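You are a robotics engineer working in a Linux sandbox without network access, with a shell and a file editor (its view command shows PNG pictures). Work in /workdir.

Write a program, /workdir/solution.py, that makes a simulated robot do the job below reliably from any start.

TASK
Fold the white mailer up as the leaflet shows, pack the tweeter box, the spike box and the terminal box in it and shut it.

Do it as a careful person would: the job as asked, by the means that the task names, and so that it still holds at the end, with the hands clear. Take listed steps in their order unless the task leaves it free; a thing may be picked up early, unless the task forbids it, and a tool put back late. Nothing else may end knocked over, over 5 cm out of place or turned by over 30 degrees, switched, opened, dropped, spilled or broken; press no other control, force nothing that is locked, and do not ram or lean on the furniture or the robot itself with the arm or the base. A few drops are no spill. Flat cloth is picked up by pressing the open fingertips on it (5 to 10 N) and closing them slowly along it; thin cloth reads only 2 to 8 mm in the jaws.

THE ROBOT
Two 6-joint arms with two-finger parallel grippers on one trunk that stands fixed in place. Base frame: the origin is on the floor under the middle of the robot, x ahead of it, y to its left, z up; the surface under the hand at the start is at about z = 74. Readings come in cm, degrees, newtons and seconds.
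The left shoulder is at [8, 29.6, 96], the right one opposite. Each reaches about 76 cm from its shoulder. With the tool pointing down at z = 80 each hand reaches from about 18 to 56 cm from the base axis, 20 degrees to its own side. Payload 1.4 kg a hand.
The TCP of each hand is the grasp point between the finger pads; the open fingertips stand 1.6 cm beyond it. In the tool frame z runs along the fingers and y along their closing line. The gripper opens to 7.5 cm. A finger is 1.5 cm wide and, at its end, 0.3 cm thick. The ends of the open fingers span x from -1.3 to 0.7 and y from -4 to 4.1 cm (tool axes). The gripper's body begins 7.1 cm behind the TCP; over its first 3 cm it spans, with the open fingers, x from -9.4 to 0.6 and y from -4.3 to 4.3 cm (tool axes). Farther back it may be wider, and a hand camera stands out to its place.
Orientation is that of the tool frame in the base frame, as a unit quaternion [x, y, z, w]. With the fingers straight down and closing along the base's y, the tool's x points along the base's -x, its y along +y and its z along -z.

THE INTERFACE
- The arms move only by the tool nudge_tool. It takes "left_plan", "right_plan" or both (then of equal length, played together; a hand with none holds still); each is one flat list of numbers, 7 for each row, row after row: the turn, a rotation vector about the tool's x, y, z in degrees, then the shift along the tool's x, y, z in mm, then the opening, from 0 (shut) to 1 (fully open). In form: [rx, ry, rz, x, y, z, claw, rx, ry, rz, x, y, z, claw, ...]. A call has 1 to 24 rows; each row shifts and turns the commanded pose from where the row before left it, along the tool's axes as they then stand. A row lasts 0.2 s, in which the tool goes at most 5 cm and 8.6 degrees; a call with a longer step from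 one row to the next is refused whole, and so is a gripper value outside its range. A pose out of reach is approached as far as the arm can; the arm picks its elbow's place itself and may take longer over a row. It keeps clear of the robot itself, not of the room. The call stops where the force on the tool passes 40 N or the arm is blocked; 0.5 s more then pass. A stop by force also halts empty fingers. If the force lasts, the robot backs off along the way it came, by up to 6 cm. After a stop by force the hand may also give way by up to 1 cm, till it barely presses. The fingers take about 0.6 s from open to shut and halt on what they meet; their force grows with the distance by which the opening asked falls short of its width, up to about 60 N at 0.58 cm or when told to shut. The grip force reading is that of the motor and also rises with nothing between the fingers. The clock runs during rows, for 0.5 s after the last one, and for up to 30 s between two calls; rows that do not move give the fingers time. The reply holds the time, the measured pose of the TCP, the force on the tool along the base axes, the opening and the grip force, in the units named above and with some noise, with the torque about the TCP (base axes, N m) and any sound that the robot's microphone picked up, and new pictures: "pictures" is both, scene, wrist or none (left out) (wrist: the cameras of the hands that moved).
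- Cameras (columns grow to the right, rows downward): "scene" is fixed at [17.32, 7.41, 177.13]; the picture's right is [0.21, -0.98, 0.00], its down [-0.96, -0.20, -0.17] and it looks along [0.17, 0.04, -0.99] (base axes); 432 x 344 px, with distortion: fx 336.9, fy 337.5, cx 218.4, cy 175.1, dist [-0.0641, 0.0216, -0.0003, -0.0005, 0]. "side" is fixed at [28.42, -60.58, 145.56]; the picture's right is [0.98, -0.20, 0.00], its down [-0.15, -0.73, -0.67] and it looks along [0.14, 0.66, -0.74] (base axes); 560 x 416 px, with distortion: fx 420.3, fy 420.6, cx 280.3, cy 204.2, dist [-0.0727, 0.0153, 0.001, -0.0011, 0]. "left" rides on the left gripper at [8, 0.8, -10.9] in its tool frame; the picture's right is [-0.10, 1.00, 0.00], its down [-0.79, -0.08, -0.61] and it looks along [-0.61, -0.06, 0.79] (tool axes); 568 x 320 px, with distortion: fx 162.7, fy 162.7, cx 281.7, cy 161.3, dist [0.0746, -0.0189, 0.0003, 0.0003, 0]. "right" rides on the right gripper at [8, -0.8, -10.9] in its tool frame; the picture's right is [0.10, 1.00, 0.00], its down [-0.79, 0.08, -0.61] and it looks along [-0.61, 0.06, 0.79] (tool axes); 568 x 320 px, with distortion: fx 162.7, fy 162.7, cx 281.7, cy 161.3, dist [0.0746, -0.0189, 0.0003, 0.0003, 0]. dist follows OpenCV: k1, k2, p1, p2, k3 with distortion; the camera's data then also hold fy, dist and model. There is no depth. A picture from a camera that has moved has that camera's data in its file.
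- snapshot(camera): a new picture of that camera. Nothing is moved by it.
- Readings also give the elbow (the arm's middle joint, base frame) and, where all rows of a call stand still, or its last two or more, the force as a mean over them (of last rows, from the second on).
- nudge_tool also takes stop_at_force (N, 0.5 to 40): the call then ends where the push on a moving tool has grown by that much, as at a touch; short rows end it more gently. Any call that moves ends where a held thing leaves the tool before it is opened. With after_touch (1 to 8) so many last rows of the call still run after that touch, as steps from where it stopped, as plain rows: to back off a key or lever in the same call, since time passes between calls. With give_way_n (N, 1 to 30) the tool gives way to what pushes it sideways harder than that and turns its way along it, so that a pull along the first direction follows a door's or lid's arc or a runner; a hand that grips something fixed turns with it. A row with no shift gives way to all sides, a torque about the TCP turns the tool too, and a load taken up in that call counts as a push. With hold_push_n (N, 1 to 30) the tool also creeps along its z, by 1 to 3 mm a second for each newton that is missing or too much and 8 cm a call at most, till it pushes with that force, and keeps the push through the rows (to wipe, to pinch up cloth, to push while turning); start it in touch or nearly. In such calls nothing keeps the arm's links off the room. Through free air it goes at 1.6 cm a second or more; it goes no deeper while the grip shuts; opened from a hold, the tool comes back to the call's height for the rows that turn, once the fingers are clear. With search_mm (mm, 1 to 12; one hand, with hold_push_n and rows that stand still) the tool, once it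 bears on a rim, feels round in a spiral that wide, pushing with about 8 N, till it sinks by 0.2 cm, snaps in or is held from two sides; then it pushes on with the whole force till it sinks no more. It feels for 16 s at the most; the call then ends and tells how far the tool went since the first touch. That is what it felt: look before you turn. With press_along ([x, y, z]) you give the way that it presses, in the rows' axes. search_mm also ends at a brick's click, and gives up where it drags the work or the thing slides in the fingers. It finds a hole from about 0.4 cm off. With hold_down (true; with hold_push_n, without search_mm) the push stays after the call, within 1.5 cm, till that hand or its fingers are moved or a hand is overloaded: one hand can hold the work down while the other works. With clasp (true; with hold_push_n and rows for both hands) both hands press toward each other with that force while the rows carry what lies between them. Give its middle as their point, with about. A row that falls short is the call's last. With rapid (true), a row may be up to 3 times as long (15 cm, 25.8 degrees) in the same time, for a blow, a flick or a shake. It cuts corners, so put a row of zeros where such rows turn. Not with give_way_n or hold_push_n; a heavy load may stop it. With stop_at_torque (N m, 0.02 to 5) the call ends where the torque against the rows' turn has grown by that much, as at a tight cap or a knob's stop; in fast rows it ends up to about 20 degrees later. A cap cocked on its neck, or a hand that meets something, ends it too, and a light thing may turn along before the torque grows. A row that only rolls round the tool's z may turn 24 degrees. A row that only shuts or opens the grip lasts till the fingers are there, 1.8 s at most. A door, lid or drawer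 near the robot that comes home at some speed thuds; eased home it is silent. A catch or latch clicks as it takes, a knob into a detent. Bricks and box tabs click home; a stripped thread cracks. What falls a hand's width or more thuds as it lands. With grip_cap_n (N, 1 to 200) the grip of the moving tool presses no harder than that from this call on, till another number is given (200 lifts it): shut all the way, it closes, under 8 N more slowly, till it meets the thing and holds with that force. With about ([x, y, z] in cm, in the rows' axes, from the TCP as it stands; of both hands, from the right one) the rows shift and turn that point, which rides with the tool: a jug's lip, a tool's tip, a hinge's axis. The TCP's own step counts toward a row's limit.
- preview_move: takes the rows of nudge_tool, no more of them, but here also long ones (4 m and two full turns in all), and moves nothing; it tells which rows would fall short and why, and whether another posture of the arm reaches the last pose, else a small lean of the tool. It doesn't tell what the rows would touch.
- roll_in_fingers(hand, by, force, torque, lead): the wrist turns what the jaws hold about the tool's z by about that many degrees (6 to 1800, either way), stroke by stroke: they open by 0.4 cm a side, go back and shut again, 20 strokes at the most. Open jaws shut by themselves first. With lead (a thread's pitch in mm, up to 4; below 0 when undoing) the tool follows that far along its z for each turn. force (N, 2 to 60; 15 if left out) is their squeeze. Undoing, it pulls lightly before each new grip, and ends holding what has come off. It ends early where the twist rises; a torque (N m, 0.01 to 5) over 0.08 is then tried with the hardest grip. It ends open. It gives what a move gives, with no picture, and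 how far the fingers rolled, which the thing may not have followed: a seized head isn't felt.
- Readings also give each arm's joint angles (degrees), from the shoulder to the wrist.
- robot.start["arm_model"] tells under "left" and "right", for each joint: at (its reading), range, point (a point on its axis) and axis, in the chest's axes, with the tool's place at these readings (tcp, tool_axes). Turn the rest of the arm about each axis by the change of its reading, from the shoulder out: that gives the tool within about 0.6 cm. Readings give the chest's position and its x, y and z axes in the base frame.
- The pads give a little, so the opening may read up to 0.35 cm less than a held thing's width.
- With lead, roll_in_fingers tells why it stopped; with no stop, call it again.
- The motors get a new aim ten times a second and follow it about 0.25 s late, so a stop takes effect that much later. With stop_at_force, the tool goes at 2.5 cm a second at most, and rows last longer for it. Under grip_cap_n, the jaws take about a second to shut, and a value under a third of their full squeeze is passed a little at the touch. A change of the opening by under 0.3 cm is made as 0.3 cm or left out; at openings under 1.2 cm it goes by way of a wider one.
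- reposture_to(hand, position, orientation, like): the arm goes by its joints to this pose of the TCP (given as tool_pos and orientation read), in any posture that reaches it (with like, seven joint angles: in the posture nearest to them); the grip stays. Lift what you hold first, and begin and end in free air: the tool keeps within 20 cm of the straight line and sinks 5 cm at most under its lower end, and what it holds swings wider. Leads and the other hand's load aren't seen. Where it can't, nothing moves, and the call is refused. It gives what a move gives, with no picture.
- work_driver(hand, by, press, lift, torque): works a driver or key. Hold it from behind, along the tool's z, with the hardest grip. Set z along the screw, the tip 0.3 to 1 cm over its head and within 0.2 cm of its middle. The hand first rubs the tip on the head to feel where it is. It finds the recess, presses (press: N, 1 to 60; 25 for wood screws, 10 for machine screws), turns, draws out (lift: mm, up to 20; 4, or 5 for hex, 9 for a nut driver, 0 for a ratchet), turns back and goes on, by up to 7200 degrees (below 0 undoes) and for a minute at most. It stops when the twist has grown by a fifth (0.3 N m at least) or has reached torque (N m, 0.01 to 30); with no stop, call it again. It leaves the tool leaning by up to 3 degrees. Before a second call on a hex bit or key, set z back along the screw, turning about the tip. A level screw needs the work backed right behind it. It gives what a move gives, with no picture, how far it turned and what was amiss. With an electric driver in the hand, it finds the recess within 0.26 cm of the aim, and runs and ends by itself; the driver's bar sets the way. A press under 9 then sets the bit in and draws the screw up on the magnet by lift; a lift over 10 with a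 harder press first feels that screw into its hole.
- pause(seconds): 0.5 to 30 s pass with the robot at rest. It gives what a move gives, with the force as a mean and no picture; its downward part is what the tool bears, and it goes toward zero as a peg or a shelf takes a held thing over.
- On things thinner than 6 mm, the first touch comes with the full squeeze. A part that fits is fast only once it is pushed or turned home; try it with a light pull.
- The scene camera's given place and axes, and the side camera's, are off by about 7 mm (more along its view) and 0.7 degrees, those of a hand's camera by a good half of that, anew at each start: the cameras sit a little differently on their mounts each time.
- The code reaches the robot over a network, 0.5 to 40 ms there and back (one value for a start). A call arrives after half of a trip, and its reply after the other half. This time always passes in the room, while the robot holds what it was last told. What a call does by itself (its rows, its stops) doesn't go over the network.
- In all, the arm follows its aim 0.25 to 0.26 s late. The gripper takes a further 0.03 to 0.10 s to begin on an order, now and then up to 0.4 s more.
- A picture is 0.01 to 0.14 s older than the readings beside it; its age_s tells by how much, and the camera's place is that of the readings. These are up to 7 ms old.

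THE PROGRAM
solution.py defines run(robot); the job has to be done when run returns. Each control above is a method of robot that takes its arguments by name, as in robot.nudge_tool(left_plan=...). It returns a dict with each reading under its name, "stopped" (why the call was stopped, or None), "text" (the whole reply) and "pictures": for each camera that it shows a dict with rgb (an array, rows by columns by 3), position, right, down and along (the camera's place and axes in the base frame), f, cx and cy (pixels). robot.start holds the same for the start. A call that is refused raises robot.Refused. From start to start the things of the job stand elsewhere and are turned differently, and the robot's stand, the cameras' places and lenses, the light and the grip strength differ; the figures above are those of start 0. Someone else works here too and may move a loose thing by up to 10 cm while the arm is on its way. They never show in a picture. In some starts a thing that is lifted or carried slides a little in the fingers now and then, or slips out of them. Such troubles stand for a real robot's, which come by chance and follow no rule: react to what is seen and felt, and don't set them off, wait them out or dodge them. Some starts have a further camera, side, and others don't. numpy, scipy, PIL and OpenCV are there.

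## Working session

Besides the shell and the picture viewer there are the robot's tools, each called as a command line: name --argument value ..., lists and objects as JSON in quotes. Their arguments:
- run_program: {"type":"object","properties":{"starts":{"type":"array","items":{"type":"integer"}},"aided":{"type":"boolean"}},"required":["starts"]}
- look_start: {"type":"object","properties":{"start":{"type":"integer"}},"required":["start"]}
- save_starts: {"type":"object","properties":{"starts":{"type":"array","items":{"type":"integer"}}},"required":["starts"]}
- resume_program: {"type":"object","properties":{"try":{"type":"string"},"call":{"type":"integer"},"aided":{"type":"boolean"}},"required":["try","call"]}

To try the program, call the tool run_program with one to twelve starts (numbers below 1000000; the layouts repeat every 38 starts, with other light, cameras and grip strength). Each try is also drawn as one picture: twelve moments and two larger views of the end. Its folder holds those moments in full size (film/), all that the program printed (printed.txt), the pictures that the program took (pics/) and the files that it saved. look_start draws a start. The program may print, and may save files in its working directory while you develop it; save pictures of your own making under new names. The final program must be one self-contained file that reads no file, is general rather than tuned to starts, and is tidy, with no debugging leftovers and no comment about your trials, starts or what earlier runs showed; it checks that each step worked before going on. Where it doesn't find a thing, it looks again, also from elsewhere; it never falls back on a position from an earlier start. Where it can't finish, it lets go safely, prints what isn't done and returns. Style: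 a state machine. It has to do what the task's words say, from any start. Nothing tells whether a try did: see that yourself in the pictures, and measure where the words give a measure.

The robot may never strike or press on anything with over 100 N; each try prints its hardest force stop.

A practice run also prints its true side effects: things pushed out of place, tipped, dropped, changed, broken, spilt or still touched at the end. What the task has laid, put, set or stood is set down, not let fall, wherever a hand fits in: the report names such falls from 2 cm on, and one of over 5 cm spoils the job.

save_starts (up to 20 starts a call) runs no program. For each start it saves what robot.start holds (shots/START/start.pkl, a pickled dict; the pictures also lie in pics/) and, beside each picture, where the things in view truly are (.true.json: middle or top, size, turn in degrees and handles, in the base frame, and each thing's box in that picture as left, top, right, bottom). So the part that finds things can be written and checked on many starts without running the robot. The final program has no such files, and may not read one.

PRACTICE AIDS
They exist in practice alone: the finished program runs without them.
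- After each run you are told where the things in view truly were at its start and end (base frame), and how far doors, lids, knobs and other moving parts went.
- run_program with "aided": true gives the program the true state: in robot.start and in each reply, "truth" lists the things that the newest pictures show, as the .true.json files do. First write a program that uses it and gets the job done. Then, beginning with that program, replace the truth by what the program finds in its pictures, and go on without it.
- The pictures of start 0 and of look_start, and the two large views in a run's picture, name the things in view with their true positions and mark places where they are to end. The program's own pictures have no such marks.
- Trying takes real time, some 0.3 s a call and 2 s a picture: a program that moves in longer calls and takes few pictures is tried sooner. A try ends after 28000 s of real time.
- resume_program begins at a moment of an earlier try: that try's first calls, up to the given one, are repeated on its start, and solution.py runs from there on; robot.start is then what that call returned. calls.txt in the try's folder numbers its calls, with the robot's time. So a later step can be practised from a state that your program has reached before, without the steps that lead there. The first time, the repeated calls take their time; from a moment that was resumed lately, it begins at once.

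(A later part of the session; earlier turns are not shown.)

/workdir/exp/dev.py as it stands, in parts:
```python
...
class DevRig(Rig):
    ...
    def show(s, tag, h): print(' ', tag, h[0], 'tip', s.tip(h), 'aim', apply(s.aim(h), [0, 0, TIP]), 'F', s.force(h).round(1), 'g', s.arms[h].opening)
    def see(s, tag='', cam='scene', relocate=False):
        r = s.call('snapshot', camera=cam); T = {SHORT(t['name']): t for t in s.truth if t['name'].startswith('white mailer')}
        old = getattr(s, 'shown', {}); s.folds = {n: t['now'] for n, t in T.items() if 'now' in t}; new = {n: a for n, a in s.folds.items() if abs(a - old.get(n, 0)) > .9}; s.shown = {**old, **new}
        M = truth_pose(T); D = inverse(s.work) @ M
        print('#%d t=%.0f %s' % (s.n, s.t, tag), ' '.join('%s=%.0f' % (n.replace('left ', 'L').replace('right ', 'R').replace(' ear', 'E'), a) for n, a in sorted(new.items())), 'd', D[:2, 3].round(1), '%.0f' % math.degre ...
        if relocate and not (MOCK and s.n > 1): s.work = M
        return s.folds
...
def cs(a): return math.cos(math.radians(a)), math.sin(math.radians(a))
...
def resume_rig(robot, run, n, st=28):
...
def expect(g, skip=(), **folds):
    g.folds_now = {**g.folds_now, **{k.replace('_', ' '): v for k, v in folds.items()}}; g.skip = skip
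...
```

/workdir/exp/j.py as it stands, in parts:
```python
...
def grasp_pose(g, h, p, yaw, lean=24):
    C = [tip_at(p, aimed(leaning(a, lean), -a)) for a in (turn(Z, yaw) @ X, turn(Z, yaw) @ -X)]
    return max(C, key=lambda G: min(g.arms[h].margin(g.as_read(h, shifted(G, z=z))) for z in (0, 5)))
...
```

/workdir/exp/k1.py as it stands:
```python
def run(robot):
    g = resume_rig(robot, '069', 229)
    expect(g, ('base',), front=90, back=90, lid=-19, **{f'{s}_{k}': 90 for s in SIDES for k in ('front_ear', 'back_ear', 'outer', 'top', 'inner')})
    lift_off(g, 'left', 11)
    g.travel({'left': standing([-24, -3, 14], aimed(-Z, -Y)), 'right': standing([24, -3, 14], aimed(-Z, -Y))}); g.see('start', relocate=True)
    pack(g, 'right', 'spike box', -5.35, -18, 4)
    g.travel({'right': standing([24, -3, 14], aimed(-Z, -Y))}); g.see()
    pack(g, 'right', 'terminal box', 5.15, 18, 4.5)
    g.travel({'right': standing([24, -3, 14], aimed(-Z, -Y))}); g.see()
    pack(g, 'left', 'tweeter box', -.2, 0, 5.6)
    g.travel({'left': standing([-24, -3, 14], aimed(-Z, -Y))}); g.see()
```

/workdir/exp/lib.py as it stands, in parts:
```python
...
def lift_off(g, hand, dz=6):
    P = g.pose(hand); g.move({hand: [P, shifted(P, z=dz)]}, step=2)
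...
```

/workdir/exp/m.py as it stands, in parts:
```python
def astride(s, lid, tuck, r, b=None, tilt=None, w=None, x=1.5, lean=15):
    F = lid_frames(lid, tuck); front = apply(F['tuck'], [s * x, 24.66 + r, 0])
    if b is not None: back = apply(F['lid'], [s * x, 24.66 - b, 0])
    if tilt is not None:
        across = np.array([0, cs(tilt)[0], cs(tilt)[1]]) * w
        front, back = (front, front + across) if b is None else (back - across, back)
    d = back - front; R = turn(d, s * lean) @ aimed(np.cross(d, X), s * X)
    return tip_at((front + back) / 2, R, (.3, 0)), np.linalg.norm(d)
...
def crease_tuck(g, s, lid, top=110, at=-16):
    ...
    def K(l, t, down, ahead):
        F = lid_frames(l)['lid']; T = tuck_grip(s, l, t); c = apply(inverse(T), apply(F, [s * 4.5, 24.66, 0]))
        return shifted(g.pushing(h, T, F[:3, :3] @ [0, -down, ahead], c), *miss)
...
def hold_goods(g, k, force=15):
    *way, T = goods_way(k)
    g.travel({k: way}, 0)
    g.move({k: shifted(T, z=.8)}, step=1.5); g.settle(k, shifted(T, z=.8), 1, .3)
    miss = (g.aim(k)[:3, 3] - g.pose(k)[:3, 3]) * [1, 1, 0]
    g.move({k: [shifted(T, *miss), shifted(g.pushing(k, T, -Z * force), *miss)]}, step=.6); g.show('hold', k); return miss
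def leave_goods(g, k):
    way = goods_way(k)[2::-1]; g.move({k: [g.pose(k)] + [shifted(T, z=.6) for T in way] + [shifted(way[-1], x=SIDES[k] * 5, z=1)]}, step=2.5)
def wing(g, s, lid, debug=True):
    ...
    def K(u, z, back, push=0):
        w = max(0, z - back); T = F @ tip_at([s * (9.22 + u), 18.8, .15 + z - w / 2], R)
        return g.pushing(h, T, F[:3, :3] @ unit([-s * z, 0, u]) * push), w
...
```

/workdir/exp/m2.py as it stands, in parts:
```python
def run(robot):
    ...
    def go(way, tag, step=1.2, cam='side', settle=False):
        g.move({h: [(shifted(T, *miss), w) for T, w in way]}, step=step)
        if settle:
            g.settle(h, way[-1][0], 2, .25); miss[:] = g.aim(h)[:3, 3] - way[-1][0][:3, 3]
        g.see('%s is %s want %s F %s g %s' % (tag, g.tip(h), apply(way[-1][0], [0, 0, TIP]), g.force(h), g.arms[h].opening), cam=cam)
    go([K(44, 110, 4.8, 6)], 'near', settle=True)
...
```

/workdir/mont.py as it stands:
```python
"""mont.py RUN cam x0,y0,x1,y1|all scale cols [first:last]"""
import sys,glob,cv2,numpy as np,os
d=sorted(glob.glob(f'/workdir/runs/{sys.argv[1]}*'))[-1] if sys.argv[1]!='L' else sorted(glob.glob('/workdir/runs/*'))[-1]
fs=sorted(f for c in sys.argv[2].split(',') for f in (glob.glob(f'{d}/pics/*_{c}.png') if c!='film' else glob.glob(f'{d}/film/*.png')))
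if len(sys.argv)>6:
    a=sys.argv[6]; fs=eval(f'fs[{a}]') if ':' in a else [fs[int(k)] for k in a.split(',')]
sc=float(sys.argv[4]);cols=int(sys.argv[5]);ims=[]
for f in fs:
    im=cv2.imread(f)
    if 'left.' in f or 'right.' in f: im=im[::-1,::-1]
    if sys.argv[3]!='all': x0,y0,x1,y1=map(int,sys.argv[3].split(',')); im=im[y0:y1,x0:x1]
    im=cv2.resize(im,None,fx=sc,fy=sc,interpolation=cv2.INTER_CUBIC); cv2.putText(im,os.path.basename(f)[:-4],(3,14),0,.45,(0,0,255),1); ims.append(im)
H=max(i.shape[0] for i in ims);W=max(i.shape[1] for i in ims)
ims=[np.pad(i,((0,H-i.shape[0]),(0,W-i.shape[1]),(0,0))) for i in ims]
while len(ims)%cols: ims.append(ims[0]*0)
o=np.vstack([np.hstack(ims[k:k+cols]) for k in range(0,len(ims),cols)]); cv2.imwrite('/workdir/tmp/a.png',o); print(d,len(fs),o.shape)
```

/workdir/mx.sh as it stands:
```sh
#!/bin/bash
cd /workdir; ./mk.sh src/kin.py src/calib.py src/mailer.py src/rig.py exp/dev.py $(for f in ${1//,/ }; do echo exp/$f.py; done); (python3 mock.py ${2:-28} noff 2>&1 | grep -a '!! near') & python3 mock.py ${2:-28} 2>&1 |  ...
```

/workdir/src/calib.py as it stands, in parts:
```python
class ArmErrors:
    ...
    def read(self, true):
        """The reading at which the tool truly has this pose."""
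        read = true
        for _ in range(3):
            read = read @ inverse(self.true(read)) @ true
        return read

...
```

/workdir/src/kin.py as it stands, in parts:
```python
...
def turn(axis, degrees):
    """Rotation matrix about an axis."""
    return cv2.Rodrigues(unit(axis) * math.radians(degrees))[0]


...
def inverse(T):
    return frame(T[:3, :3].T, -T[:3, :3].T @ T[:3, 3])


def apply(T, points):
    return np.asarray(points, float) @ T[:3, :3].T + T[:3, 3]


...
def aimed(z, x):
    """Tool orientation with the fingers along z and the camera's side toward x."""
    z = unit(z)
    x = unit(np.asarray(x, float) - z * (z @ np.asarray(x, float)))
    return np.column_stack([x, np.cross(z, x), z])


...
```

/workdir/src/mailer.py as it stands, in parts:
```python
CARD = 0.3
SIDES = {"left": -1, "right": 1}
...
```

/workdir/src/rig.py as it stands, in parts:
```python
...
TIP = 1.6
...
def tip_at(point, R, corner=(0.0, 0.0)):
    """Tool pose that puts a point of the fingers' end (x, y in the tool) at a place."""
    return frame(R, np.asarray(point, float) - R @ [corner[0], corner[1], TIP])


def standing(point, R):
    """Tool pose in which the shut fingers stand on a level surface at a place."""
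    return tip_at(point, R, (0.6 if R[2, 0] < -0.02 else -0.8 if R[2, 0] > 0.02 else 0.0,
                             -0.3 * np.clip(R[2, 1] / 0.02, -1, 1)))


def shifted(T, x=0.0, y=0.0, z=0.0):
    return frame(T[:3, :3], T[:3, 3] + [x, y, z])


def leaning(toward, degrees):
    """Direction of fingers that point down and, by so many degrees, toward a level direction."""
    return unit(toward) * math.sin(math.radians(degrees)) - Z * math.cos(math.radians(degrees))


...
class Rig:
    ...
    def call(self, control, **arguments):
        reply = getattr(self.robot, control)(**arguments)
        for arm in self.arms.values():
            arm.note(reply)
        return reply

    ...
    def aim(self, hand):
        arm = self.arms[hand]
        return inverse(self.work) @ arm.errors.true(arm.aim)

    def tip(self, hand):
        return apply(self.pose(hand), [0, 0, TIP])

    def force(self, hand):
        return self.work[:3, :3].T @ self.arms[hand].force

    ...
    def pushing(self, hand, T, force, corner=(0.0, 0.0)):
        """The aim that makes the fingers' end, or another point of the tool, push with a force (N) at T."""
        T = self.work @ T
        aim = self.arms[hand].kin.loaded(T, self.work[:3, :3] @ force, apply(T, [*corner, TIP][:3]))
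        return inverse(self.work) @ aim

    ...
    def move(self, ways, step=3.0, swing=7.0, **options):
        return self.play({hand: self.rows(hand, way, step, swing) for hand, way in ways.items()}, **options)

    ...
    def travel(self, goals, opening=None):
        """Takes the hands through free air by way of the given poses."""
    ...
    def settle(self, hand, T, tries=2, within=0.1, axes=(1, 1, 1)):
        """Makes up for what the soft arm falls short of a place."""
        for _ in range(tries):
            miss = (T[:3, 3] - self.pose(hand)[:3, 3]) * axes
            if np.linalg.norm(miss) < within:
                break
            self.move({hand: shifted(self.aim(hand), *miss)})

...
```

resume_program --try "074_start28" --call 360 --aided true

```text
start 28: the program ran to its end; ended at 550 s after 22 calls; force stops 0; side effects: none; picture: runs/075_start28/film.png
truly, at the start (base frame, cm): white mailer middle [35.5, 1.8, 74.1], turned -90.0 degrees; tweeter box middle [50.2, 34.7, 74.9], turned 11.0 degrees; white mailer inside top [35.9, 1.8, 74.3], turned -90.0 degrees; spike box middle [58.6, -23.6, 74.8], turned 80.0 degrees; terminal box middle [41.7, -29.9, 74.8], turned 43.0 degrees; white mailer left outer wall middle [35.4, 15.8, 74.1], turned to -0.0 degrees (shut 90.0, open 0.0); white mailer left front ear middle [26.0, 14.4, 74.1], turned to -0.0 degrees (shut 90.0, open 0.0); white mailer left wall top middle [35.4, 19.8, 74.1], turned to 0.0 degrees (shut 90.0, open 0.0); red lead middle [36.4, -63.0, 74.3]; white mailer front wall middle [25.9, 1.8, 74.1], turned to -0.0 degrees (shut 90.0, open 0.0); white mailer left back ear middle [44.8, 14.5, 74.1], turned to 0.0 degrees (shut 90.0, open 0.0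); white mailer left inner wall middle [35.4, 23.7, 74.1], turned to 0.0 degrees (shut 90.0, open 0.0); white mailer back wall middle [45.0, 1.8, 74.1], turned to -0.0 degrees (shut 90.0, open 0.0); red plug middle [48.8, -60.6, 74.7], turned -90.0 degrees; red plug middle [48.8, -65.4, 74.7], turned -90.0 degrees; white mailer right front ear middle [26.1, -10.9, 74.1], turned to -0.0 degrees (shut 90.0, open 0.0)
truly, at the end (base frame, cm): white mailer middle [35.2, -0.7, 74.1], turned -96.0 degrees; tweeter box middle [35.9, -0.6, 75.2], turned -9.0 degrees; white mailer inside top [35.6, -0.7, 74.3], turned -96.0 degrees; spike box middle [36.7, 5.2, 75.1], turned -14.0 degrees; terminal box middle [35.3, -7.1, 75.1], turned -2.0 degrees; white mailer lid middle [35.3, -0.7, 82.3], turned to 80.7 degrees (shut 90.0, open 0.0); white mailer tuck flap middle [29.7, -0.1, 79.8], turned to 97.7 degrees (shut 90.0, open 0.0); white mailer right wall top middle [34.2, -10.6, 81.5], turned to 81.8 degrees (shut 90.0, open 0.0); white mailer right lid wing middle [34.1, -9.5, 79.6], turned to 95.4 degrees (shut 90.0, open 0.0); white mailer front wall middle [29.3, -0.1, 77.8], turned to 89.1 degrees (shut 90.0, open 0.0); white mailer left wall top middle [36.2, 9.3, 81.5], turned to 88.1 degrees (shut 90.0, open 0.0); white mailer right inner wall middle [34.3, -10.3, 78.0], turned to 97.5 degrees (shut 90.0, open 0.0); white mailer left outer wall middle [36.3, 9.6, 77.8], turned to 89.6 degrees (shut 90.0, open 0.0); white mailer right outer wall middle [34.2, -11.0, 77.8], turned to 89.7 degrees (shut 90.0, open 0.0); white mailer left lid wing middle [35.8, 8.3, 79.6], turned to 95.3 degrees (shut 90.0, open 0.0); white mailer back wall middle [41.1, -1.2, 77.8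], turned to 91.0 degrees (shut 90.0, open 0.0)
truly, parts that move: white mailer left outer wall turns from 90 (shut) to 0 (open) degrees: -0 at the start, -0 to 89.6 on the way, 89.6 at the end; white mailer left front ear turns from 90 (shut) to 0 (open) degrees: -0 at the start, -0 to 89.5 on the way, 89.5 at the end; white mailer left wall top turns from 90 (shut) to 0 (open) degrees: 0 at the start, 0 to 89.6 on the way, 88.1 at the end; white mailer front wall turns from 90 (shut) to 0 (open) degrees: -0 at the start, -0 to 90.7 on the way, 89.1 at the end; white mailer left back ear turns from 90 (shut) to 0 (open) degrees: 0 at the start, 0 to 89.5 on the way, 89.5 at the end; white mailer left inner wall turns from 90 (shut) to 0 (open) degrees: 0 at the start, 0 to 91.3 on the way, 91.3 at the end; white mailer back wall turns from 90 (shut) to 0 (open) degrees: -0 at the start, -0 to 91.1 on the way, 91 at the end; white mailer right front ear turns from 90 (shut) to 0 (open) degrees: -0 at the start, -0 to -0 on the way, -0 at the end
#364 t=532 near is [ 1.2  -0.98 11.73] want [ 1.21 -1.03 11.55] F [ 0.91 -1.7   3.4 ] g 6.4 back=91 front=90 Ltop=89 Lwing=96 lid=40 RbackE=90 Rinner=97 Router=90 Rtop=82 Rwing=94 tuck=114 d [-0. -0.] 0 
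  >>365 stopped in row 3 (right hand): the held thing left the tool; the commanded pose is now the measured one
#367 t=534 enter is [ 1.1  -1.09 10.14] want [ 1.21 -1.56 10.37] F [ 0.91 -2.    8.6 ] g 6.43 back=89 lid=55 d [-0.1  0.3] -0 
#371 t=537 in is [ 0.92 -1.72  9.1 ] want [ 1.21 -2.09  9.36] F [-0.59 -1.5   5.4 ] g 6.39 back=90 lid=64 d [-0.2  0.4] -0 
#373 t=538 open is [ 0.89 -2.2   8.8 ] want [ 1.21 -2.96  9.02] F [-0.61  2.    4.2 ] g 7.49 front=89 tuck=106 d [-0.2  0.4] -0 
#375 t=539 push is [ 0.86 -3.11  9.  ] want [ 1.21 -4.57  8.93] F [0.99 1.3  3.5 ] g 7.5 lid=65 d [-0.2 -0.3] -2 
#377 t=541 home is [ 0.93 -4.22  7.82] want [ 3.04 -7.37  5.29] F [ 2.51 -2.19 18.6 ] g 7.5 lid=81 tuck=98 d [-0.3 -0.8] -3 
#380 t=546 off is [ 2.12 -6.71 15.36] want [ 1.21 -5.79 17.7 ] F [-0.6  0.7 -0.8] g 7.5 LfrontE=90 Louter=90 Rwing=95 d [ 0.2 -2.1] -6 
#382 t=550 later Linner=91 d [ 0.2 -2.1] -6
```

```bash
cd /workdir && cat runs/070_start28/printed.txt | cut -c1-170 | head -60; cat > exp/n.py <<'E'
def pick(g, h, name, depth=1.15):
    def G():
        t = [t for t in g.truth if t['name'] == name][0]; c = apply(inverse(g.work), t['centre']); yaw = t['yaw'] - math.degrees(math.atan2(g.work[1, 0], g.work[0, 0])) + (90 if t['size'][0] < t['size'][1] else 0)
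        return grasp_pose(g, h, [c[0], c[1], t['size'][2] - depth + .15], yaw)
    g.see(); g.travel({h: shifted(G(), z=5.5)}, 7.5); g.see(cam=h); T = G()
    g.move({h: [shifted(T, z=4), shifted(T, z=.6)]}, step=1.5); g.settle(h, T, 2, .15)
    g.move({h: [0] * 2}, grip_cap_n=25); g.show('picked', h); z = g.tip(h)[2]
    g.move({h: shifted(g.aim(h), z=4)}, step=1.5); return z
def pack(g, h, name, x, tilt, width, drop=0):
    s = SIDES[h]
    z = pick(g, h, name); R = turn(Y, -tilt) @ aimed(leaning(Y, 24), -Y)
    G = tip_at([x, .4, z + CARD + drop + abs(cs(tilt)[1]) * width / 2], R)
    O = tip_at([s * 17, -1, 11], aimed(leaning(Y, 24), -Y))
    g.travel({h: [shifted(O, x=s * 7, z=-5), O, shifted(G, z=9.5, y=-.5)]})
    g.move({h: shifted(G, z=3)}, step=2); g.settle(h, shifted(G, z=2.5), 1, .15)
    put(g, h, G, width + .5)
    A = g.aim(h); g.move({h: [shifted(A, *-A[:3, 2] * 2), shifted(A, x=-np.sign(tilt) * 1.5, y=-1, z=10)]}, step=2); g.see('packed', cam=h)
    for t in g.truth:
        if t['name'].endswith(' box'): print('   ', t['name'], apply(inverse(g.work), t['centre']), t['yaw'], t.get('tilt'))
def shut(g, s, lid, tuck):
    h = HAND[s]; K = lambda *a, **k: astride(s, *a, **k); miss = np.zeros(3)
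    def go(way, tag, step=1.2, cam='side', settle=False):
        g.move({h: [(shifted(T, *miss), w) for T, w in way]}, step=step)
        if settle:
            g.settle(h, way[-1][0], 2, .25); miss[:] = g.aim(h)[:3, 3] - way[-1][0][:3, 3]
        g.see('%s is %s want %s F %s g %s' % (tag, g.tip(h), apply(way[-1][0], [0, 0, TIP]), g.force(h), g.arms[h].opening), cam=cam)
    S = K(lid, tuck, 5, tilt=5, w=7.5)[0]
    g.travel({h: [shifted(S, x=s * 14, y=-2, z=3), shifted(S, z=2.5)]}, 7.5); g.settle(h, shifted(S, z=2), 1, .3)
    go([K(lid, tuck, 5, tilt=5, w=7.5), K(lid + 6, (tuck + 103) / 2, 5, tilt=-2, w=7.5), K(lid + 9, 103, 5, tilt=-8, w=7.5), K(5, 105, 4.8, 2.3), K(18, 105, 4.8, 3.6), K(32, 105, 4.8, 5), K(46, 106, 4.8, 6)], 'near', settle=True)
    go([K(55, 107, 4.5, 6), K(67, 102, 3.7, 6)], 'in', cam=h, settle=True)
    go([K(72, 100, 4, 5.8, 12, 7.5), K(80, 90, 4, 4.5, 5, 7.5)], 'push')
    T = K(90, 90, 4, 3, 0, 7.5)[0]
    go([(T, 7.5), (g.pushing(h, T, -Z * 10), 7.5)], 'home')
    g.call('pause', seconds=2)
    lift_off(g, h, 10); g.see('off'); g.call('pause', seconds=5); g.see('later', cam=h)
def clear(g, h): s = SIDES[h]; g.travel({h: standing([s * 24, -3, 14], aimed(leaning(Y, 24), -Y))})
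def run(robot):
    g = resume_rig(robot, '069', 229); g.see(relocate=True)
    expect(g, ('base', 'tuck'), front=90, back=90, lid=-19, **{f'{s}_{k}': 90 for s in SIDES for k in ('front_ear', 'back_ear', 'outer', 'top', 'inner')})
    lift_off(g, 'left', 12); clear(g, 'left')
    pack(g, 'right', 'spike box', -5.7, -18, 4); pack(g, 'right', 'terminal box', 5.5, 18, 4.5); clear(g, 'right')
    pack(g, 'left', 'tweeter box', -.2, 0, 5.6, .5); clear(g, 'left'); lid = g.see(relocate=True).get('lid', -19)
    crease_tuck(g, 1, lid); lid = g.see(relocate=True).get('lid', -16)
    hold_goods(g, 'right'); wing(g, -1, lid, False); leave_goods(g, 'right'); lid = g.see(relocate=True).get('lid', -14)
    hold_goods(g, 'left'); wing(g, 1, lid, False); leave_goods(g, 'left'); f = g.see(relocate=True)
    shut(g, 1, f.get('lid', -12), f.get('tuck', 56))
E
cat exp/k1.py 2>/dev/null
```

```text
#232 t=352 start Linner=90 Louter=90 Ltop=90 lid=-19 RbackE=90 RfrontE=90 Rinner=96 Router=90 Rtop=84 d [0.1 0.3] 2 
  picked r tip [22.9  20.89  0.51] aim [23.01 20.89 -0.13] F [-0.7 -3.7  1.5] g 3.97
#239 t=365 over back=89 front=91 tuck=-1 d [0. 0.] 0 
  put r tip [-5.47  0.51  1.61] aim [-5.93  0.09  0.4 ] F [ 0.9 -0.4  0. ] g 4.77
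#247 t=372 packed  d [0.1 0.1] 0 
    tweeter box [-35.4  12.8   0.9] 11.0 0
    spike box [-5.1  1.   1.1] 0.0 0
    terminal box [41.6 10.9  0.8] -1.0 0
#249 t=374   d [0.1 0.1] 0 
  picked r tip [41.6  10.87  0.53] aim [41.69 10.21 -1.38] F [ 0.5 -0.9  0.5] g 4.46
#257 t=386 over  d [0.1 0.1] 0 
  put r tip [5.5  0.43 1.71] aim [ 5.18 -0.26 -0.04] F [ 0.3 -0.3 -0.3] g 5.26
#265 t=393 packed  d [0.1 0.1] 0 
    tweeter box [-35.4  12.8   0.9] 11.0 0
    spike box [-5.1  1.   1.1] 0.0 0
    terminal box [5.6 0.5 1.1] 0.0 0
#267 t=395   d [0.1 0.1] 0 
  picked l tip [-35.55  12.67   0.36] aim [-35.85  12.5    0.73] F [ 0.1 -0.9  1.3] g 0.0
#275 t=408 over  d [0.1 0.1] 0 
  put l tip [0.19 0.61 0.59] aim [-0.49  0.27 -0.6 ] F [0.8 0.2 0.9] g 6.38
#283 t=416 packed  d [-0.2  0.1] 0 
    tweeter box [-36.3  20.1   0.9] 12.0 0
    spike box [-6.1  0.8  1.1] -8.0 0
    terminal box [6.1 0.7 1.1] 3.0 0
#285 t=418   d [-0.2  0.1] 0 
def run(robot):
    g = resume_rig(robot, '069', 229)
    expect(g, ('base',), front=90, back=90, lid=-19, **{f'{s}_{k}': 90 for s in SIDES for k in ('front_ear', 'back_ear', 'outer', 'top', 'inner')})
    lift_off(g, 'left', 11)
    g.travel({'left': standing([-24, -3, 14], aimed(-Z, -Y)), 'right': standing([24, -3, 14], aimed(-Z, -Y))}); g.see('start', relocate=True)
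    pack(g, 'right', 'spike box', -5.35, -18, 4)
    g.travel({'right': standing([24, -3, 14], aimed(-Z, -Y))}); g.see()
    pack(g, 'right', 'terminal box', 5.15, 18, 4.5)
    g.travel({'right': standing([24, -3, 14], aimed(-Z, -Y))}); g.see()
    pack(g, 'left', 'tweeter box', -.2, 0, 5.6)
    g.travel({'left': standing([-24, -3, 14], aimed(-Z, -Y))}); g.see()
```

```bash
cd /workdir && sed -i "s/'spike box', -5.7, -18/'spike box', -5.85, -18/; s/lift_off(g, 'left', 12); clear(g, 'left')/lift_off(g, 'left', 11); clear(g, 'left'); clear(g, 'right'); g.see(relocate=True)/" exp/n.py && ./mx.sh lib,h,j,k,l,m,n | grep -v 'finger-lid'
```

```text
  !! arms gap -0.2 call 231
  !! body -0.3 left call 310
  !! body -0.3 left call 317
mock done 72 calls 140.59999999999994
  !! near call 247 r finger-left front ear 0.5 row 0; r finger-left top 0.4 row 0; r finger-left inner 0.2 row 0
  !! near call 248 r finger-left top 0.4 row 0; r finger-left inner 0.4 row 0
  !! near call 251 r finger-right wing -0.1 row 2
  !! near call 262 r finger-right top 0.5 row 0; r finger-right inner 0.3 row 0
  !! near call 263 r finger-right top 0.6 row 0; r finger-right inner 0.5 row 0
  !! near call 301 l finger-left wing 0.1 row 3
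  !! near call 312 r finger-right wing -0.1 row 3
```

resume_program --try "069_start28" --call 229 --aided true

```text
start 28: the program ran to its end; ended at 522 s after 118 calls; force stops 0; side effects: none; picture: runs/076_start28/film.png
truly, at the start (base frame, cm): white mailer middle [35.5, 1.8, 74.1], turned -90.0 degrees; tweeter box middle [50.2, 34.7, 74.9], turned 11.0 degrees; white mailer inside top [35.9, 1.8, 74.3], turned -90.0 degrees; spike box middle [58.6, -23.6, 74.8], turned 80.0 degrees; terminal box middle [41.7, -29.9, 74.8], turned 43.0 degrees; white mailer left outer wall middle [35.4, 15.8, 74.1], turned to -0.0 degrees (shut 90.0, open 0.0); white mailer left front ear middle [26.0, 14.4, 74.1], turned to -0.0 degrees (shut 90.0, open 0.0); white mailer left wall top middle [35.4, 19.8, 74.1], turned to 0.0 degrees (shut 90.0, open 0.0); red lead middle [36.4, -63.0, 74.3]; white mailer front wall middle [25.9, 1.8, 74.1], turned to -0.0 degrees (shut 90.0, open 0.0); white mailer left back ear middle [44.8, 14.5, 74.1], turned to 0.0 degrees (shut 90.0, open 0.0); white mailer left inner wall middle [35.4, 23.7, 74.1], turned to 0.0 degrees (shut 90.0, open 0.0); white mailer back wall middle [45.0, 1.8, 74.1], turned to -0.0 degrees (shut 90.0, open 0.0); red plug middle [48.8, -60.6, 74.7], turned -90.0 degrees; red plug middle [48.8, -65.4, 74.7], turned -90.0 degrees; white mailer right front ear middle [26.1, -10.9, 74.1], turned to -0.0 degrees (shut 90.0, open 0.0)
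truly, at the end (base frame, cm): white mailer middle [37.7, -4.9, 74.1], turned -86.0 degrees; white mailer lid middle [37.9, -4.9, 82.5], turned to 79.8 degrees (shut 90.0, open 0.0); white mailer tuck flap middle [32.2, -5.4, 80.2], turned to 97.6 degrees (shut 90.0, open 0.0); white mailer right wall top middle [38.4, -14.9, 81.5], turned to 81.4 degrees (shut 90.0, open 0.0); white mailer left wall top middle [36.9, 5.0, 81.5], turned to 87.8 degrees (shut 90.0, open 0.0); white mailer right lid wing middle [38.1, -13.9, 79.8], turned to 95.0 degrees (shut 90.0, open 0.0); white mailer front wall middle [31.7, -5.4, 77.8], turned to 88.5 degrees (shut 90.0, open 0.0); white mailer left outer wall middle [36.9, 5.4, 77.8], turned to 89.6 degrees (shut 90.0, open 0.0); white mailer left lid wing middle [36.8, 4.0, 79.8], turned to 95.0 degrees (shut 90.0, open 0.0); white mailer right inner wall middle [38.4, -14.6, 78.0], turned to 98.0 degrees (shut 90.0, open 0.0); white mailer back wall middle [43.6, -4.5, 77.8], turned to 89.9 degrees (shut 90.0, open 0.0); white mailer right front ear middle [35.1, -15.2, 77.7], turned to 89.5 degrees (shut 90.0, open 0.0); white mailer right outer wall middle [38.4, -15.3, 77.8], turned to 89.7 degrees (shut 90.0, open 0.0)
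truly, parts that move: white mailer left outer wall turns from 90 (shut) to 0 (open) degrees: -0 at the start, -0 to 89.6 on the way, 89.6 at the end; white mailer left front ear turns from 90 (shut) to 0 (open) degrees: -0 at the start, -0 to 89.5 on the way, 89.5 at the end; white mailer left wall top turns from 90 (shut) to 0 (open) degrees: 0 at the start, 0 to 89.7 on the way, 87.8 at the end; white mailer front wall turns from 90 (shut) to 0 (open) degrees: -0 at the start, -0 to 90.9 on the way, 88.5 at the end; white mailer left back ear turns from 90 (shut) to 0 (open) degrees: 0 at the start, 0 to 0 on the way, 0 at the end; white mailer left inner wall turns from 90 (shut) to 0 (open) degrees: 0 at the start, 0 to 91.6 on the way, 91.6 at the end; white mailer back wall turns from 90 (shut) to 0 (open) degrees: -0 at the start, -0 to 91 on the way, 89.9 at the end; white mailer right front ear turns from 90 (shut) to 0 (open) degrees: -0 at the start, -0 to 89.5 on the way, 89.5 at the end
 [-0.2 -0.6 -0.5] g 4.47
#250 t=374 packed tuck=-1 d [0.  0.1] 0 
    tweeter box [-35.4  12.8   0.9] 11.0 0
    spike box [-5.7  1.   1.1] 0.0 0
    terminal box [41.6 10.9  0.8] -1.0 0
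#251 t=374   d [0.  0.1] 0 
#253 t=378  Rwing=-1 d [3.5 3.7] 9 
  picked r tip [41.57 11.06  0.52] aim [41.61 10.11 -1.44] F [-0.4  0.7  1.9] g 4.46
  put r tip [5.39 0.54 1.6 ] aim [ 5.58 -0.41 -0.91] F [ 0.1 -1.2  4.3] g 4.95
#267 t=395 packed front=89 LfrontE=90 d [3.9 2.2] 6 
    tweeter box [-35.4  12.8   0.9] 11.0 0
    spike box [-2.2  2.5  1.1] 7.0 0
    terminal box [5.5 0.4 1.1] 2.0 0
#269 t=397   d [3.9 2.2] 6 
#271 t=399   d [3.9 2.2] 6 
  picked l tip [-35.99  17.02   0.73] aim [-36.44  16.87   1.04] F [ 0.5 -1.3  0.6] g 5.55
  put l tip [0.14 0.85 2.  ] aim [ 0.31 -0.1  -0.63] F [-0.1 -0.1  4.7] g 6.06
#285 t=416 packed  d [3.9 2.2] 6 
    tweeter box [0.3 3.9 2.6] -4.0 26
    spike box [-2.2  2.5  1.1] 7.0 0
    terminal box [5.5 0.4 1.1] 2.0 0
#287 t=418   d [3.9 2.2] 6 
#293 t=425 grip [ 0.69  0.11 -0.68] [-0.92 -2.92  0.3 ] lid=-21 tuck=5 d [-0.9  0.1] -7 tilt 1
#295 t=429 half -16 [-2.14  2.54  8.5 ] back=90 tuck=63 d [-0.1 -1. ] 0 
#297 t=431 100 -14 [0.31 1.98 9.4 ] tuck=104 d [-0.1 -1.1] 1 
#299 t=432 top -17 [ 0.68  2.54 12.6 ] lid=-24 tuck=117 d [-0.1 -1.1] 1 
#302 t=436 free lid=-21 tuck=59 d [-0.1 -1.2] -0 
#303 t=436   d [-0.1 -1.2] -0 
  hold r tip [ 1.69 -0.29  2.17] aim [ 6.13 -6.47 -3.11] F [ 0.1 -0.9 13.2] g 0.0
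#313 t=462 wing Linner=91 Ltop=89 Lwing=95 lid=-16 Rinner=97 Rtop=82 d [ 0. -0.] -0 
#315 t=466   d [ 0. -0.] 0 
  hold l tip [-0.93 -0.43  1.8 ] aim [-7.68 -3.99 -3.75] F [ 2.8  0.4 10.5] g 0.0
#325 t=490 wing back=89 lid=-11 Rwing=95 d [-0.1 -0.1] -1 
#327 t=494   d [-0.1 -0.1] -1 
#333 t=504 near is [ 0.93 -1.03 11.42] want [ 1.21 -1.31 11.38] F [-0.06 -0.6   5.2 ] g 6.83 back=91 lid=40 tuck=114 d [-0.  0.] -0 
  >>336 stopped in row 1 (right hand): the held thing left the tool; the commanded pose is now the measured one
#338 t=508 in is [ 1.06 -2.1   8.66] want [ 1.21 -2.28  9.11] F [-0.85 -4.64  7.  ] g 6.54 lid=68 Rtop=82 tuck=111 d [-0.   0.1] -0 
#340 t=509 push is [ 1.14 -2.63  8.12] want [ 1.21 -4.65  8.57] F [-0.2  -0.99  5.4 ] g 7.47 front=87 lid=74 Rinner=98 tuck=100 d [ 0. -0.] -1 
#342 t=511 home is [ 1.02 -3.01  7.56] want [ 2.58 -8.07  5.6 ] F [ 1.73  0.23 19.7 ] g 7.44 front=85 lid=81 tuck=95 d [ 0. -0.] -1 
#345 t=516 off back=90 front=88 Ltop=88 lid=80 tuck=98 d [ 0.3 -0.7] -1 
#347 t=522 later  d [ 0.3 -0.7] -1
```

```bash
cd /workdir && python3 mont.py L side,right all 0.75 3 -6:
```

```text
/workdir/runs/076_start28 6 (624, 1278, 3)
```

View /workdir/tmp/a.png

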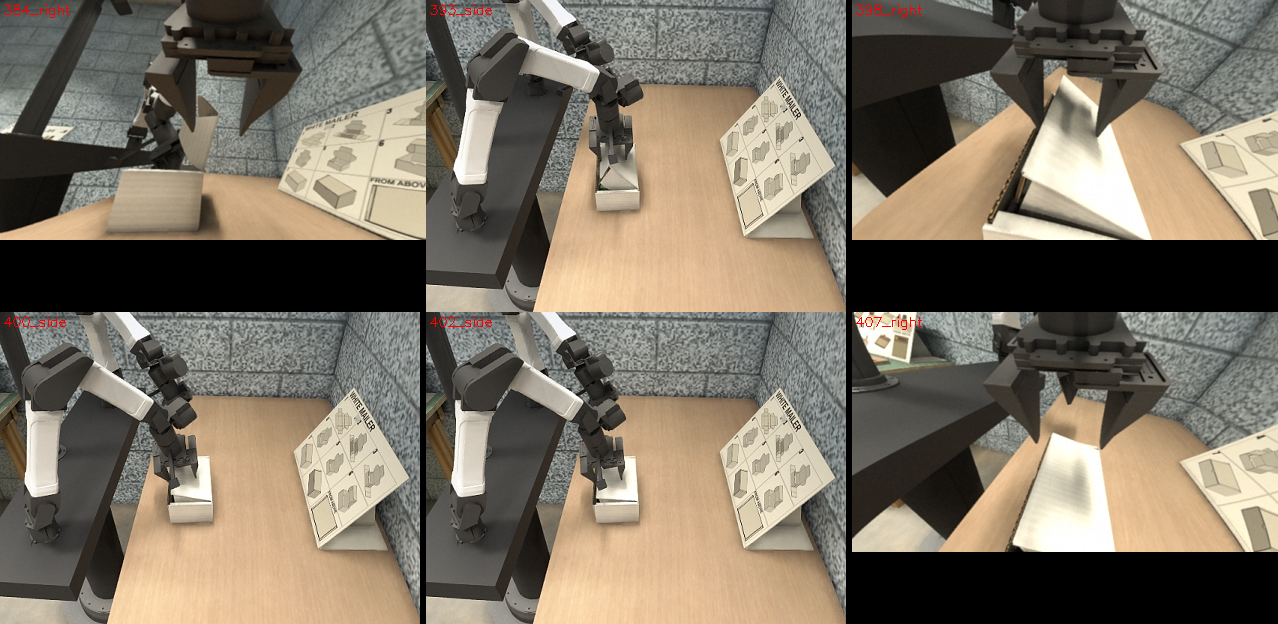

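```bash
cd /workdir && python3 - <<'E'
s=open('exp/n.py').read()
s=s.replace("K(67, 102, 3.7, 6)], 'in'","K(65, 103, 3.5, 6)], 'in'")
s=s.replace("go([K(72, 100, 4, 5.8, 12, 7.5), K(80, 90, 4, 4.5, 5, 7.5)], 'push')","go([K(67, 100, 4, 6, 2, 6.6), K(71, 100, 4, 6, -10, 7.5)], 'open'); go([K(80, 90, 4, 5.7, -12, 7.5)], 'push')")
s=s.replace("T = K(90, 90, 4, 3, 0, 7.5)[0]","T = K(90, 90, 4, 5.5, -12, 7.5)[0]").replace("g.pushing(h, T, -Z * 10), 7.5)], 'home'","g.pushing(h, T, -Z * 12), 7.5)], 'home'")
a=s.index("    g = resume_rig"); b=s.index("    pack(g, 'left'")
s=s[:a]+"""    g = resume_rig(robot, '076', 250); g.see(relocate=True)
    expect(g, ('base', 'tuck'), front=90, back=90, lid=-19, **{f'{s}_{k}': 90 for s in SIDES for k in ('front_ear', 'back_ear', 'outer', 'top', 'inner')})
    clear(g, 'right'); pack(g, 'right', 'terminal box', 5.5, 18, 4.5); clear(g, 'right')
"""+s[b:]
open('exp/n.py','w').write(s)
E
./mx.sh lib,h,j,k,l,m,n | grep -v 'finger-lid'
```

```text
  !! body -0.0 left call 313
  !! body -0.0 left call 320
mock done 59 calls 118.89999999999998
  !! near call 265 r finger-right top 0.5 row 0; r finger-right inner 0.3 row 0
  !! near call 266 r finger-right top 0.6 row 0; r finger-right inner 0.5 row 0
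  !! near call 304 l finger-left wing 0.1 row 3
  !! near call 315 r finger-right wing -0.1 row 3
```

resume_program --try "076_start28" --call 250 --aided true

```text
start 28: the program crashed; ended at 523 s after 96 calls; force stops 0; side effects: none; picture: runs/077_start28/film.png
truly, at the start (base frame, cm): white mailer middle [35.5, 1.8, 74.1], turned -90.0 degrees; tweeter box middle [50.2, 34.7, 74.9], turned 11.0 degrees; white mailer inside top [35.9, 1.8, 74.3], turned -90.0 degrees; spike box middle [58.6, -23.6, 74.8], turned 80.0 degrees; terminal box middle [41.7, -29.9, 74.8], turned 43.0 degrees; white mailer left outer wall middle [35.4, 15.8, 74.1], turned to -0.0 degrees (shut 90.0, open 0.0); white mailer left front ear middle [26.0, 14.4, 74.1], turned to -0.0 degrees (shut 90.0, open 0.0); white mailer left wall top middle [35.4, 19.8, 74.1], turned to 0.0 degrees (shut 90.0, open 0.0); red lead middle [36.4, -63.0, 74.3]; white mailer front wall middle [25.9, 1.8, 74.1], turned to -0.0 degrees (shut 90.0, open 0.0); white mailer left back ear middle [44.8, 14.5, 74.1], turned to 0.0 degrees (shut 90.0, open 0.0); white mailer left inner wall middle [35.4, 23.7, 74.1], turned to 0.0 degrees (shut 90.0, open 0.0); white mailer back wall middle [45.0, 1.8, 74.1], turned to -0.0 degrees (shut 90.0, open 0.0); red plug middle [48.8, -60.6, 74.7], turned -90.0 degrees; red plug middle [48.8, -65.4, 74.7], turned -90.0 degrees; white mailer right front ear middle [26.1, -10.9, 74.1], turned to -0.0 degrees (shut 90.0, open 0.0)
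truly, at the end (base frame, cm): tweeter box middle [57.5, 35.6, 74.9], turned 12.0 degrees; white mailer lid middle [36.5, 0.0, 81.2], turned to 91.3 degrees (shut 90.0, open 0.0); white mailer left wall top middle [36.4, 10.0, 81.5], turned to 87.3 degrees (shut 90.0, open 0.0); white mailer right wall top middle [36.6, -10.0, 81.5], turned to 81.0 degrees (shut 90.0, open 0.0); white mailer left outer wall middle [36.4, 10.3, 77.8], turned to 89.6 degrees (shut 90.0, open 0.0); white mailer front wall middle [30.5, -0.1, 77.8], turned to 89.3 degrees (shut 90.0, open 0.0); white mailer tuck flap middle [30.8, -0.1, 77.7], turned to 88.4 degrees (shut 90.0, open 0.0); white mailer left inner wall middle [36.4, 9.6, 77.9], turned to 92.2 degrees (shut 90.0, open 0.0); white mailer right lid wing middle [36.7, -8.9, 78.5], turned to 96.4 degrees (shut 90.0, open 0.0); white mailer left lid wing middle [36.6, 8.9, 78.5], turned to 95.7 degrees (shut 90.0, open 0.0); white mailer right inner wall middle [36.6, -9.7, 78.0], turned to 98.4 degrees (shut 90.0, open 0.0); white mailer back wall middle [42.3, 0.0, 77.8], turned to 91.0 degrees (shut 90.0, open 0.0); white mailer right outer wall middle [36.6, -10.4, 77.8], turned to 89.7 degrees (shut 90.0, open 0.0)
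truly, parts that move: white mailer left outer wall turns from 90 (shut) to 0 (open) degrees: -0 at the start, -0 to 89.6 on the way, 89.6 at the end; white mailer left front ear turns from 90 (shut) to 0 (open) degrees: -0 at the start, -0 to 89.5 on the way, 89.5 at the end; white mailer left wall top turns from 90 (shut) to 0 (open) degrees: 0 at the start, 0 to 89.7 on the way, 87.3 at the end; white mailer front wall turns from 90 (shut) to 0 (open) degrees: -0 at the start, -0 to 90.9 on the way, 89.3 at the end; white mailer left back ear turns from 90 (shut) to 0 (open) degrees: 0 at the start, 0 to 0 on the way, 0 at the end; white mailer left inner wall turns from 90 (shut) to 0 (open) degrees: 0 at the start, 0 to 92.2 on the way, 92.2 at the end; white mailer back wall turns from 90 (shut) to 0 (open) degrees: -0 at the start, -0 to 91.1 on the way, 91 at the end; white mailer right front ear turns from 90 (shut) to 0 (open) degrees: -0 at the start, -0 to 89.5 on the way, 89.5 at the end

    terminal box [5.78 0.1  1.1 ] 4.0 0
#286 t=419   d [0.1 0. ] -0 
#291 t=426 grip [-0.33  0.41  0.86] [ 0.1 -1.1  0.7]  d [0.1 0. ] -0 
#293 t=429 half -15 [1.2 0.6 7.6] back=91 lid=-18 tuck=58 d [0. 0.] -1 
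#295 t=432 100 -17 [1.5 0.2 9.6] lid=-20 tuck=100 d [0. 0.] -1 
#297 t=433 top -22 [ 0.3  4.6 14.7] lid=-26 tuck=115 d [-0.2 -0.2] -2 
#300 t=438 free lid=-20 tuck=58 d [-0.4 -0.1] -1 
#301 t=438   d [-0.4 -0.1] -1 
  hold r tip [ 2.86 -1.14  0.65] aim [ 6.34 -4.8  -3.18] F [ 0.7 -2.8 14.7] g 0.0
#311 t=463 wing back=89 front=89 Lwing=96 lid=-16 Rinner=97 d [ 0.1 -0.2] -1 
#313 t=467  tuck=57 d [ 0.2 -0.3] -1 
  >>317 left hand out of reach, approached as far as the arm can: row 16 (row 16: the arm would meet the robot's body; short by 0.3 cm and 1.0 degrees)
  hold l tip [-2.96 -1.51  0.37] aim [-6.22 -5.09 -3.28] F [-0.2  0.3  7.8] g 0.0
#323 t=492 wing front=88 Linner=92 Ltop=88 lid=-15 Rinner=98 Rtop=81 Rwing=97 d [-0.4 -0.6] 2 
#325 t=496   d [-0.4 -0.7] 2 
#331 t=506 near is [ 1.15 -1.16 11.58] want [ 1.21 -1.31 11.38] F [-0.01 -1.5   4.2 ] g 6.83 back=91 front=89 lid=39 tuck=113 d [-0.   0.1] -0 
#335 t=509 in is [ 1.11 -1.84  9.52] want [ 1.21 -2.17  9.49] F [ 1.19 -2.01 10.8 ] g 6.53 lid=58 RfrontE=90 tuck=114 d [-0.   0.1] 0 
#337 t=510 open is [ 0.91 -2.25  9.7 ] want [ 1.21 -2.87 10.11] F [0.4 0.1 5.5] g 7.5 lid=68 tuck=104 d [-0.   0.1] 0 
#339 t=511 push is [ 0.94 -2.55  8.75] want [ 1.21 -3.38  9.47] F [0.8 0.1 3.8] g 7.5 lid=83 tuck=96 d [-0.   0.1] 0 
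#341 t=513 home is [ 0.93 -2.59  7.95] want [ 2.62 -4.32  5.46] F [ 2.79 -1.02 17.7 ] g 7.47 lid=91 tuck=88 d [-0.   0.1] 0 
#344 t=518 off LfrontE=90 d [-0.1  0.1] 0 
Traceback (most recent call last):
  File "solution.py", line 972, in run
    shut(g, 1, f.get('lid', -12), f.get('tuck', 56))
    ~~~~^^^^^^^^^^^^^^^^^^^^^^^^^^^^^^^^^^^^^^^^^^^^
  File "solution.py", line 962, in shut
    lift_off(g, h, 10); g.see('off'); g.call('pause', seconds=5); g.see('later', cam=h)
                                                                  ~~~~~^^^^^^^^^^^^^^^^
  File "solution.py", line 552, in see
    M = truth_pose(T); D = inverse(s.work) @ M
  File "solution.py", line 557, in truth_pose
    A = [(0, 0)]; B = [T['']['centre'][:2]]
                       ~^^^^
KeyError: ''
```

```bash
cd /workdir && head -24 runs/077_start28/printed.txt | cut -c1-150; cat runs/077_start28/calls.txt | sed -n 268,282p | cut -c1-160; python3 mont.py L left all 0.75 3 :2
```

```text
#251 t=36  back=89 front=91 Linner=90 Louter=90 Ltop=90 lid=-19 Rinner=96 Router=90 Rtop=84 tuck=-1 d [0.  0.1] 0 
#253 t=377  RbackE=90 d [-0. -0.] 0 
#255 t=379   d [-0.  0.] 0 
  picked r tip [41.61 10.65  0.54] aim [41.42 10.7   0.  ] F [-0.1  0.   2. ] g 4.46
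  put r tip [5.41 0.37 1.67] aim [5.53 0.64 1.42] F [ 0.1 -0.2  0. ] g 4.96
#267 t=394 packed  d [0. 0.] 0 
    tweeter box [-35.37  12.85   0.9 ] 11.0 0
    spike box [-5.72  0.94  1.1 ] 0.0 0
    terminal box [5.78 0.1  1.1 ] 4.0 0
#269 t=396   d [0.1 0. ] -0 
#271 t=398   d [0. 0.] -0 
  picked l tip [-35.8   15.92   0.57] aim [-36.25  15.84   1.  ] F [-0.3 -0.1  0.2] g 0.0
  put l tip [-0.22  0.46  1.53] aim [0.02 0.54 0.18] F [-1.1 -1.6 -0.1] g 6.07
#284 t=416 packed  d [0. 0.] -0 
    tweeter box [-36.25  20.15   0.9 ] 12.0 0
    spike box [-5.82  0.94  1.1 ] -1.0 0
    terminal box [5.78 0.1  1.1 ] 4.0 0
#286 t=419   d [0.1 0. ] -0 
#291 t=426 grip [-0.33  0.41  0.86] [ 0.1 -1.1  0.7]  d [0.1 0. ] -0 
#293 t=429 half -15 [1.2 0.6 7.6] back=91 lid=-18 tuck=58 d [0. 0.] -1 
#295 t=432 100 -17 [1.5 0.2 9.6] lid=-20 tuck=100 d [0. 0.] -1 
#297 t=433 top -22 [ 0.3  4.6 14.7] lid=-26 tuck=115 d [-0.2 -0.2] -2 
#300 t=438 free lid=-20 tuck=58 d [-0.4 -0.1] -1 
#301 t=438   d [-0.4 -0.1] -1 
268 396.1 s nudge_tool
269 396.1 s snapshot
270 397.9 s nudge_tool
271 397.9 s snapshot
272 399.6 s nudge_tool
273 400.4 s nudge_tool
274 401.1 s nudge_tool
275 405.4 s nudge_tool
276 406.6 s nudge_tool
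277 409.6 s nudge_tool
278 410.9 s nudge_tool
279 411.6 s nudge_tool
280 412.4 s nudge_tool
281 413.1 s nudge_tool
282 414.4 s nudge_tool
/workdir/runs/077_start28 2 (240, 1278, 3)
```

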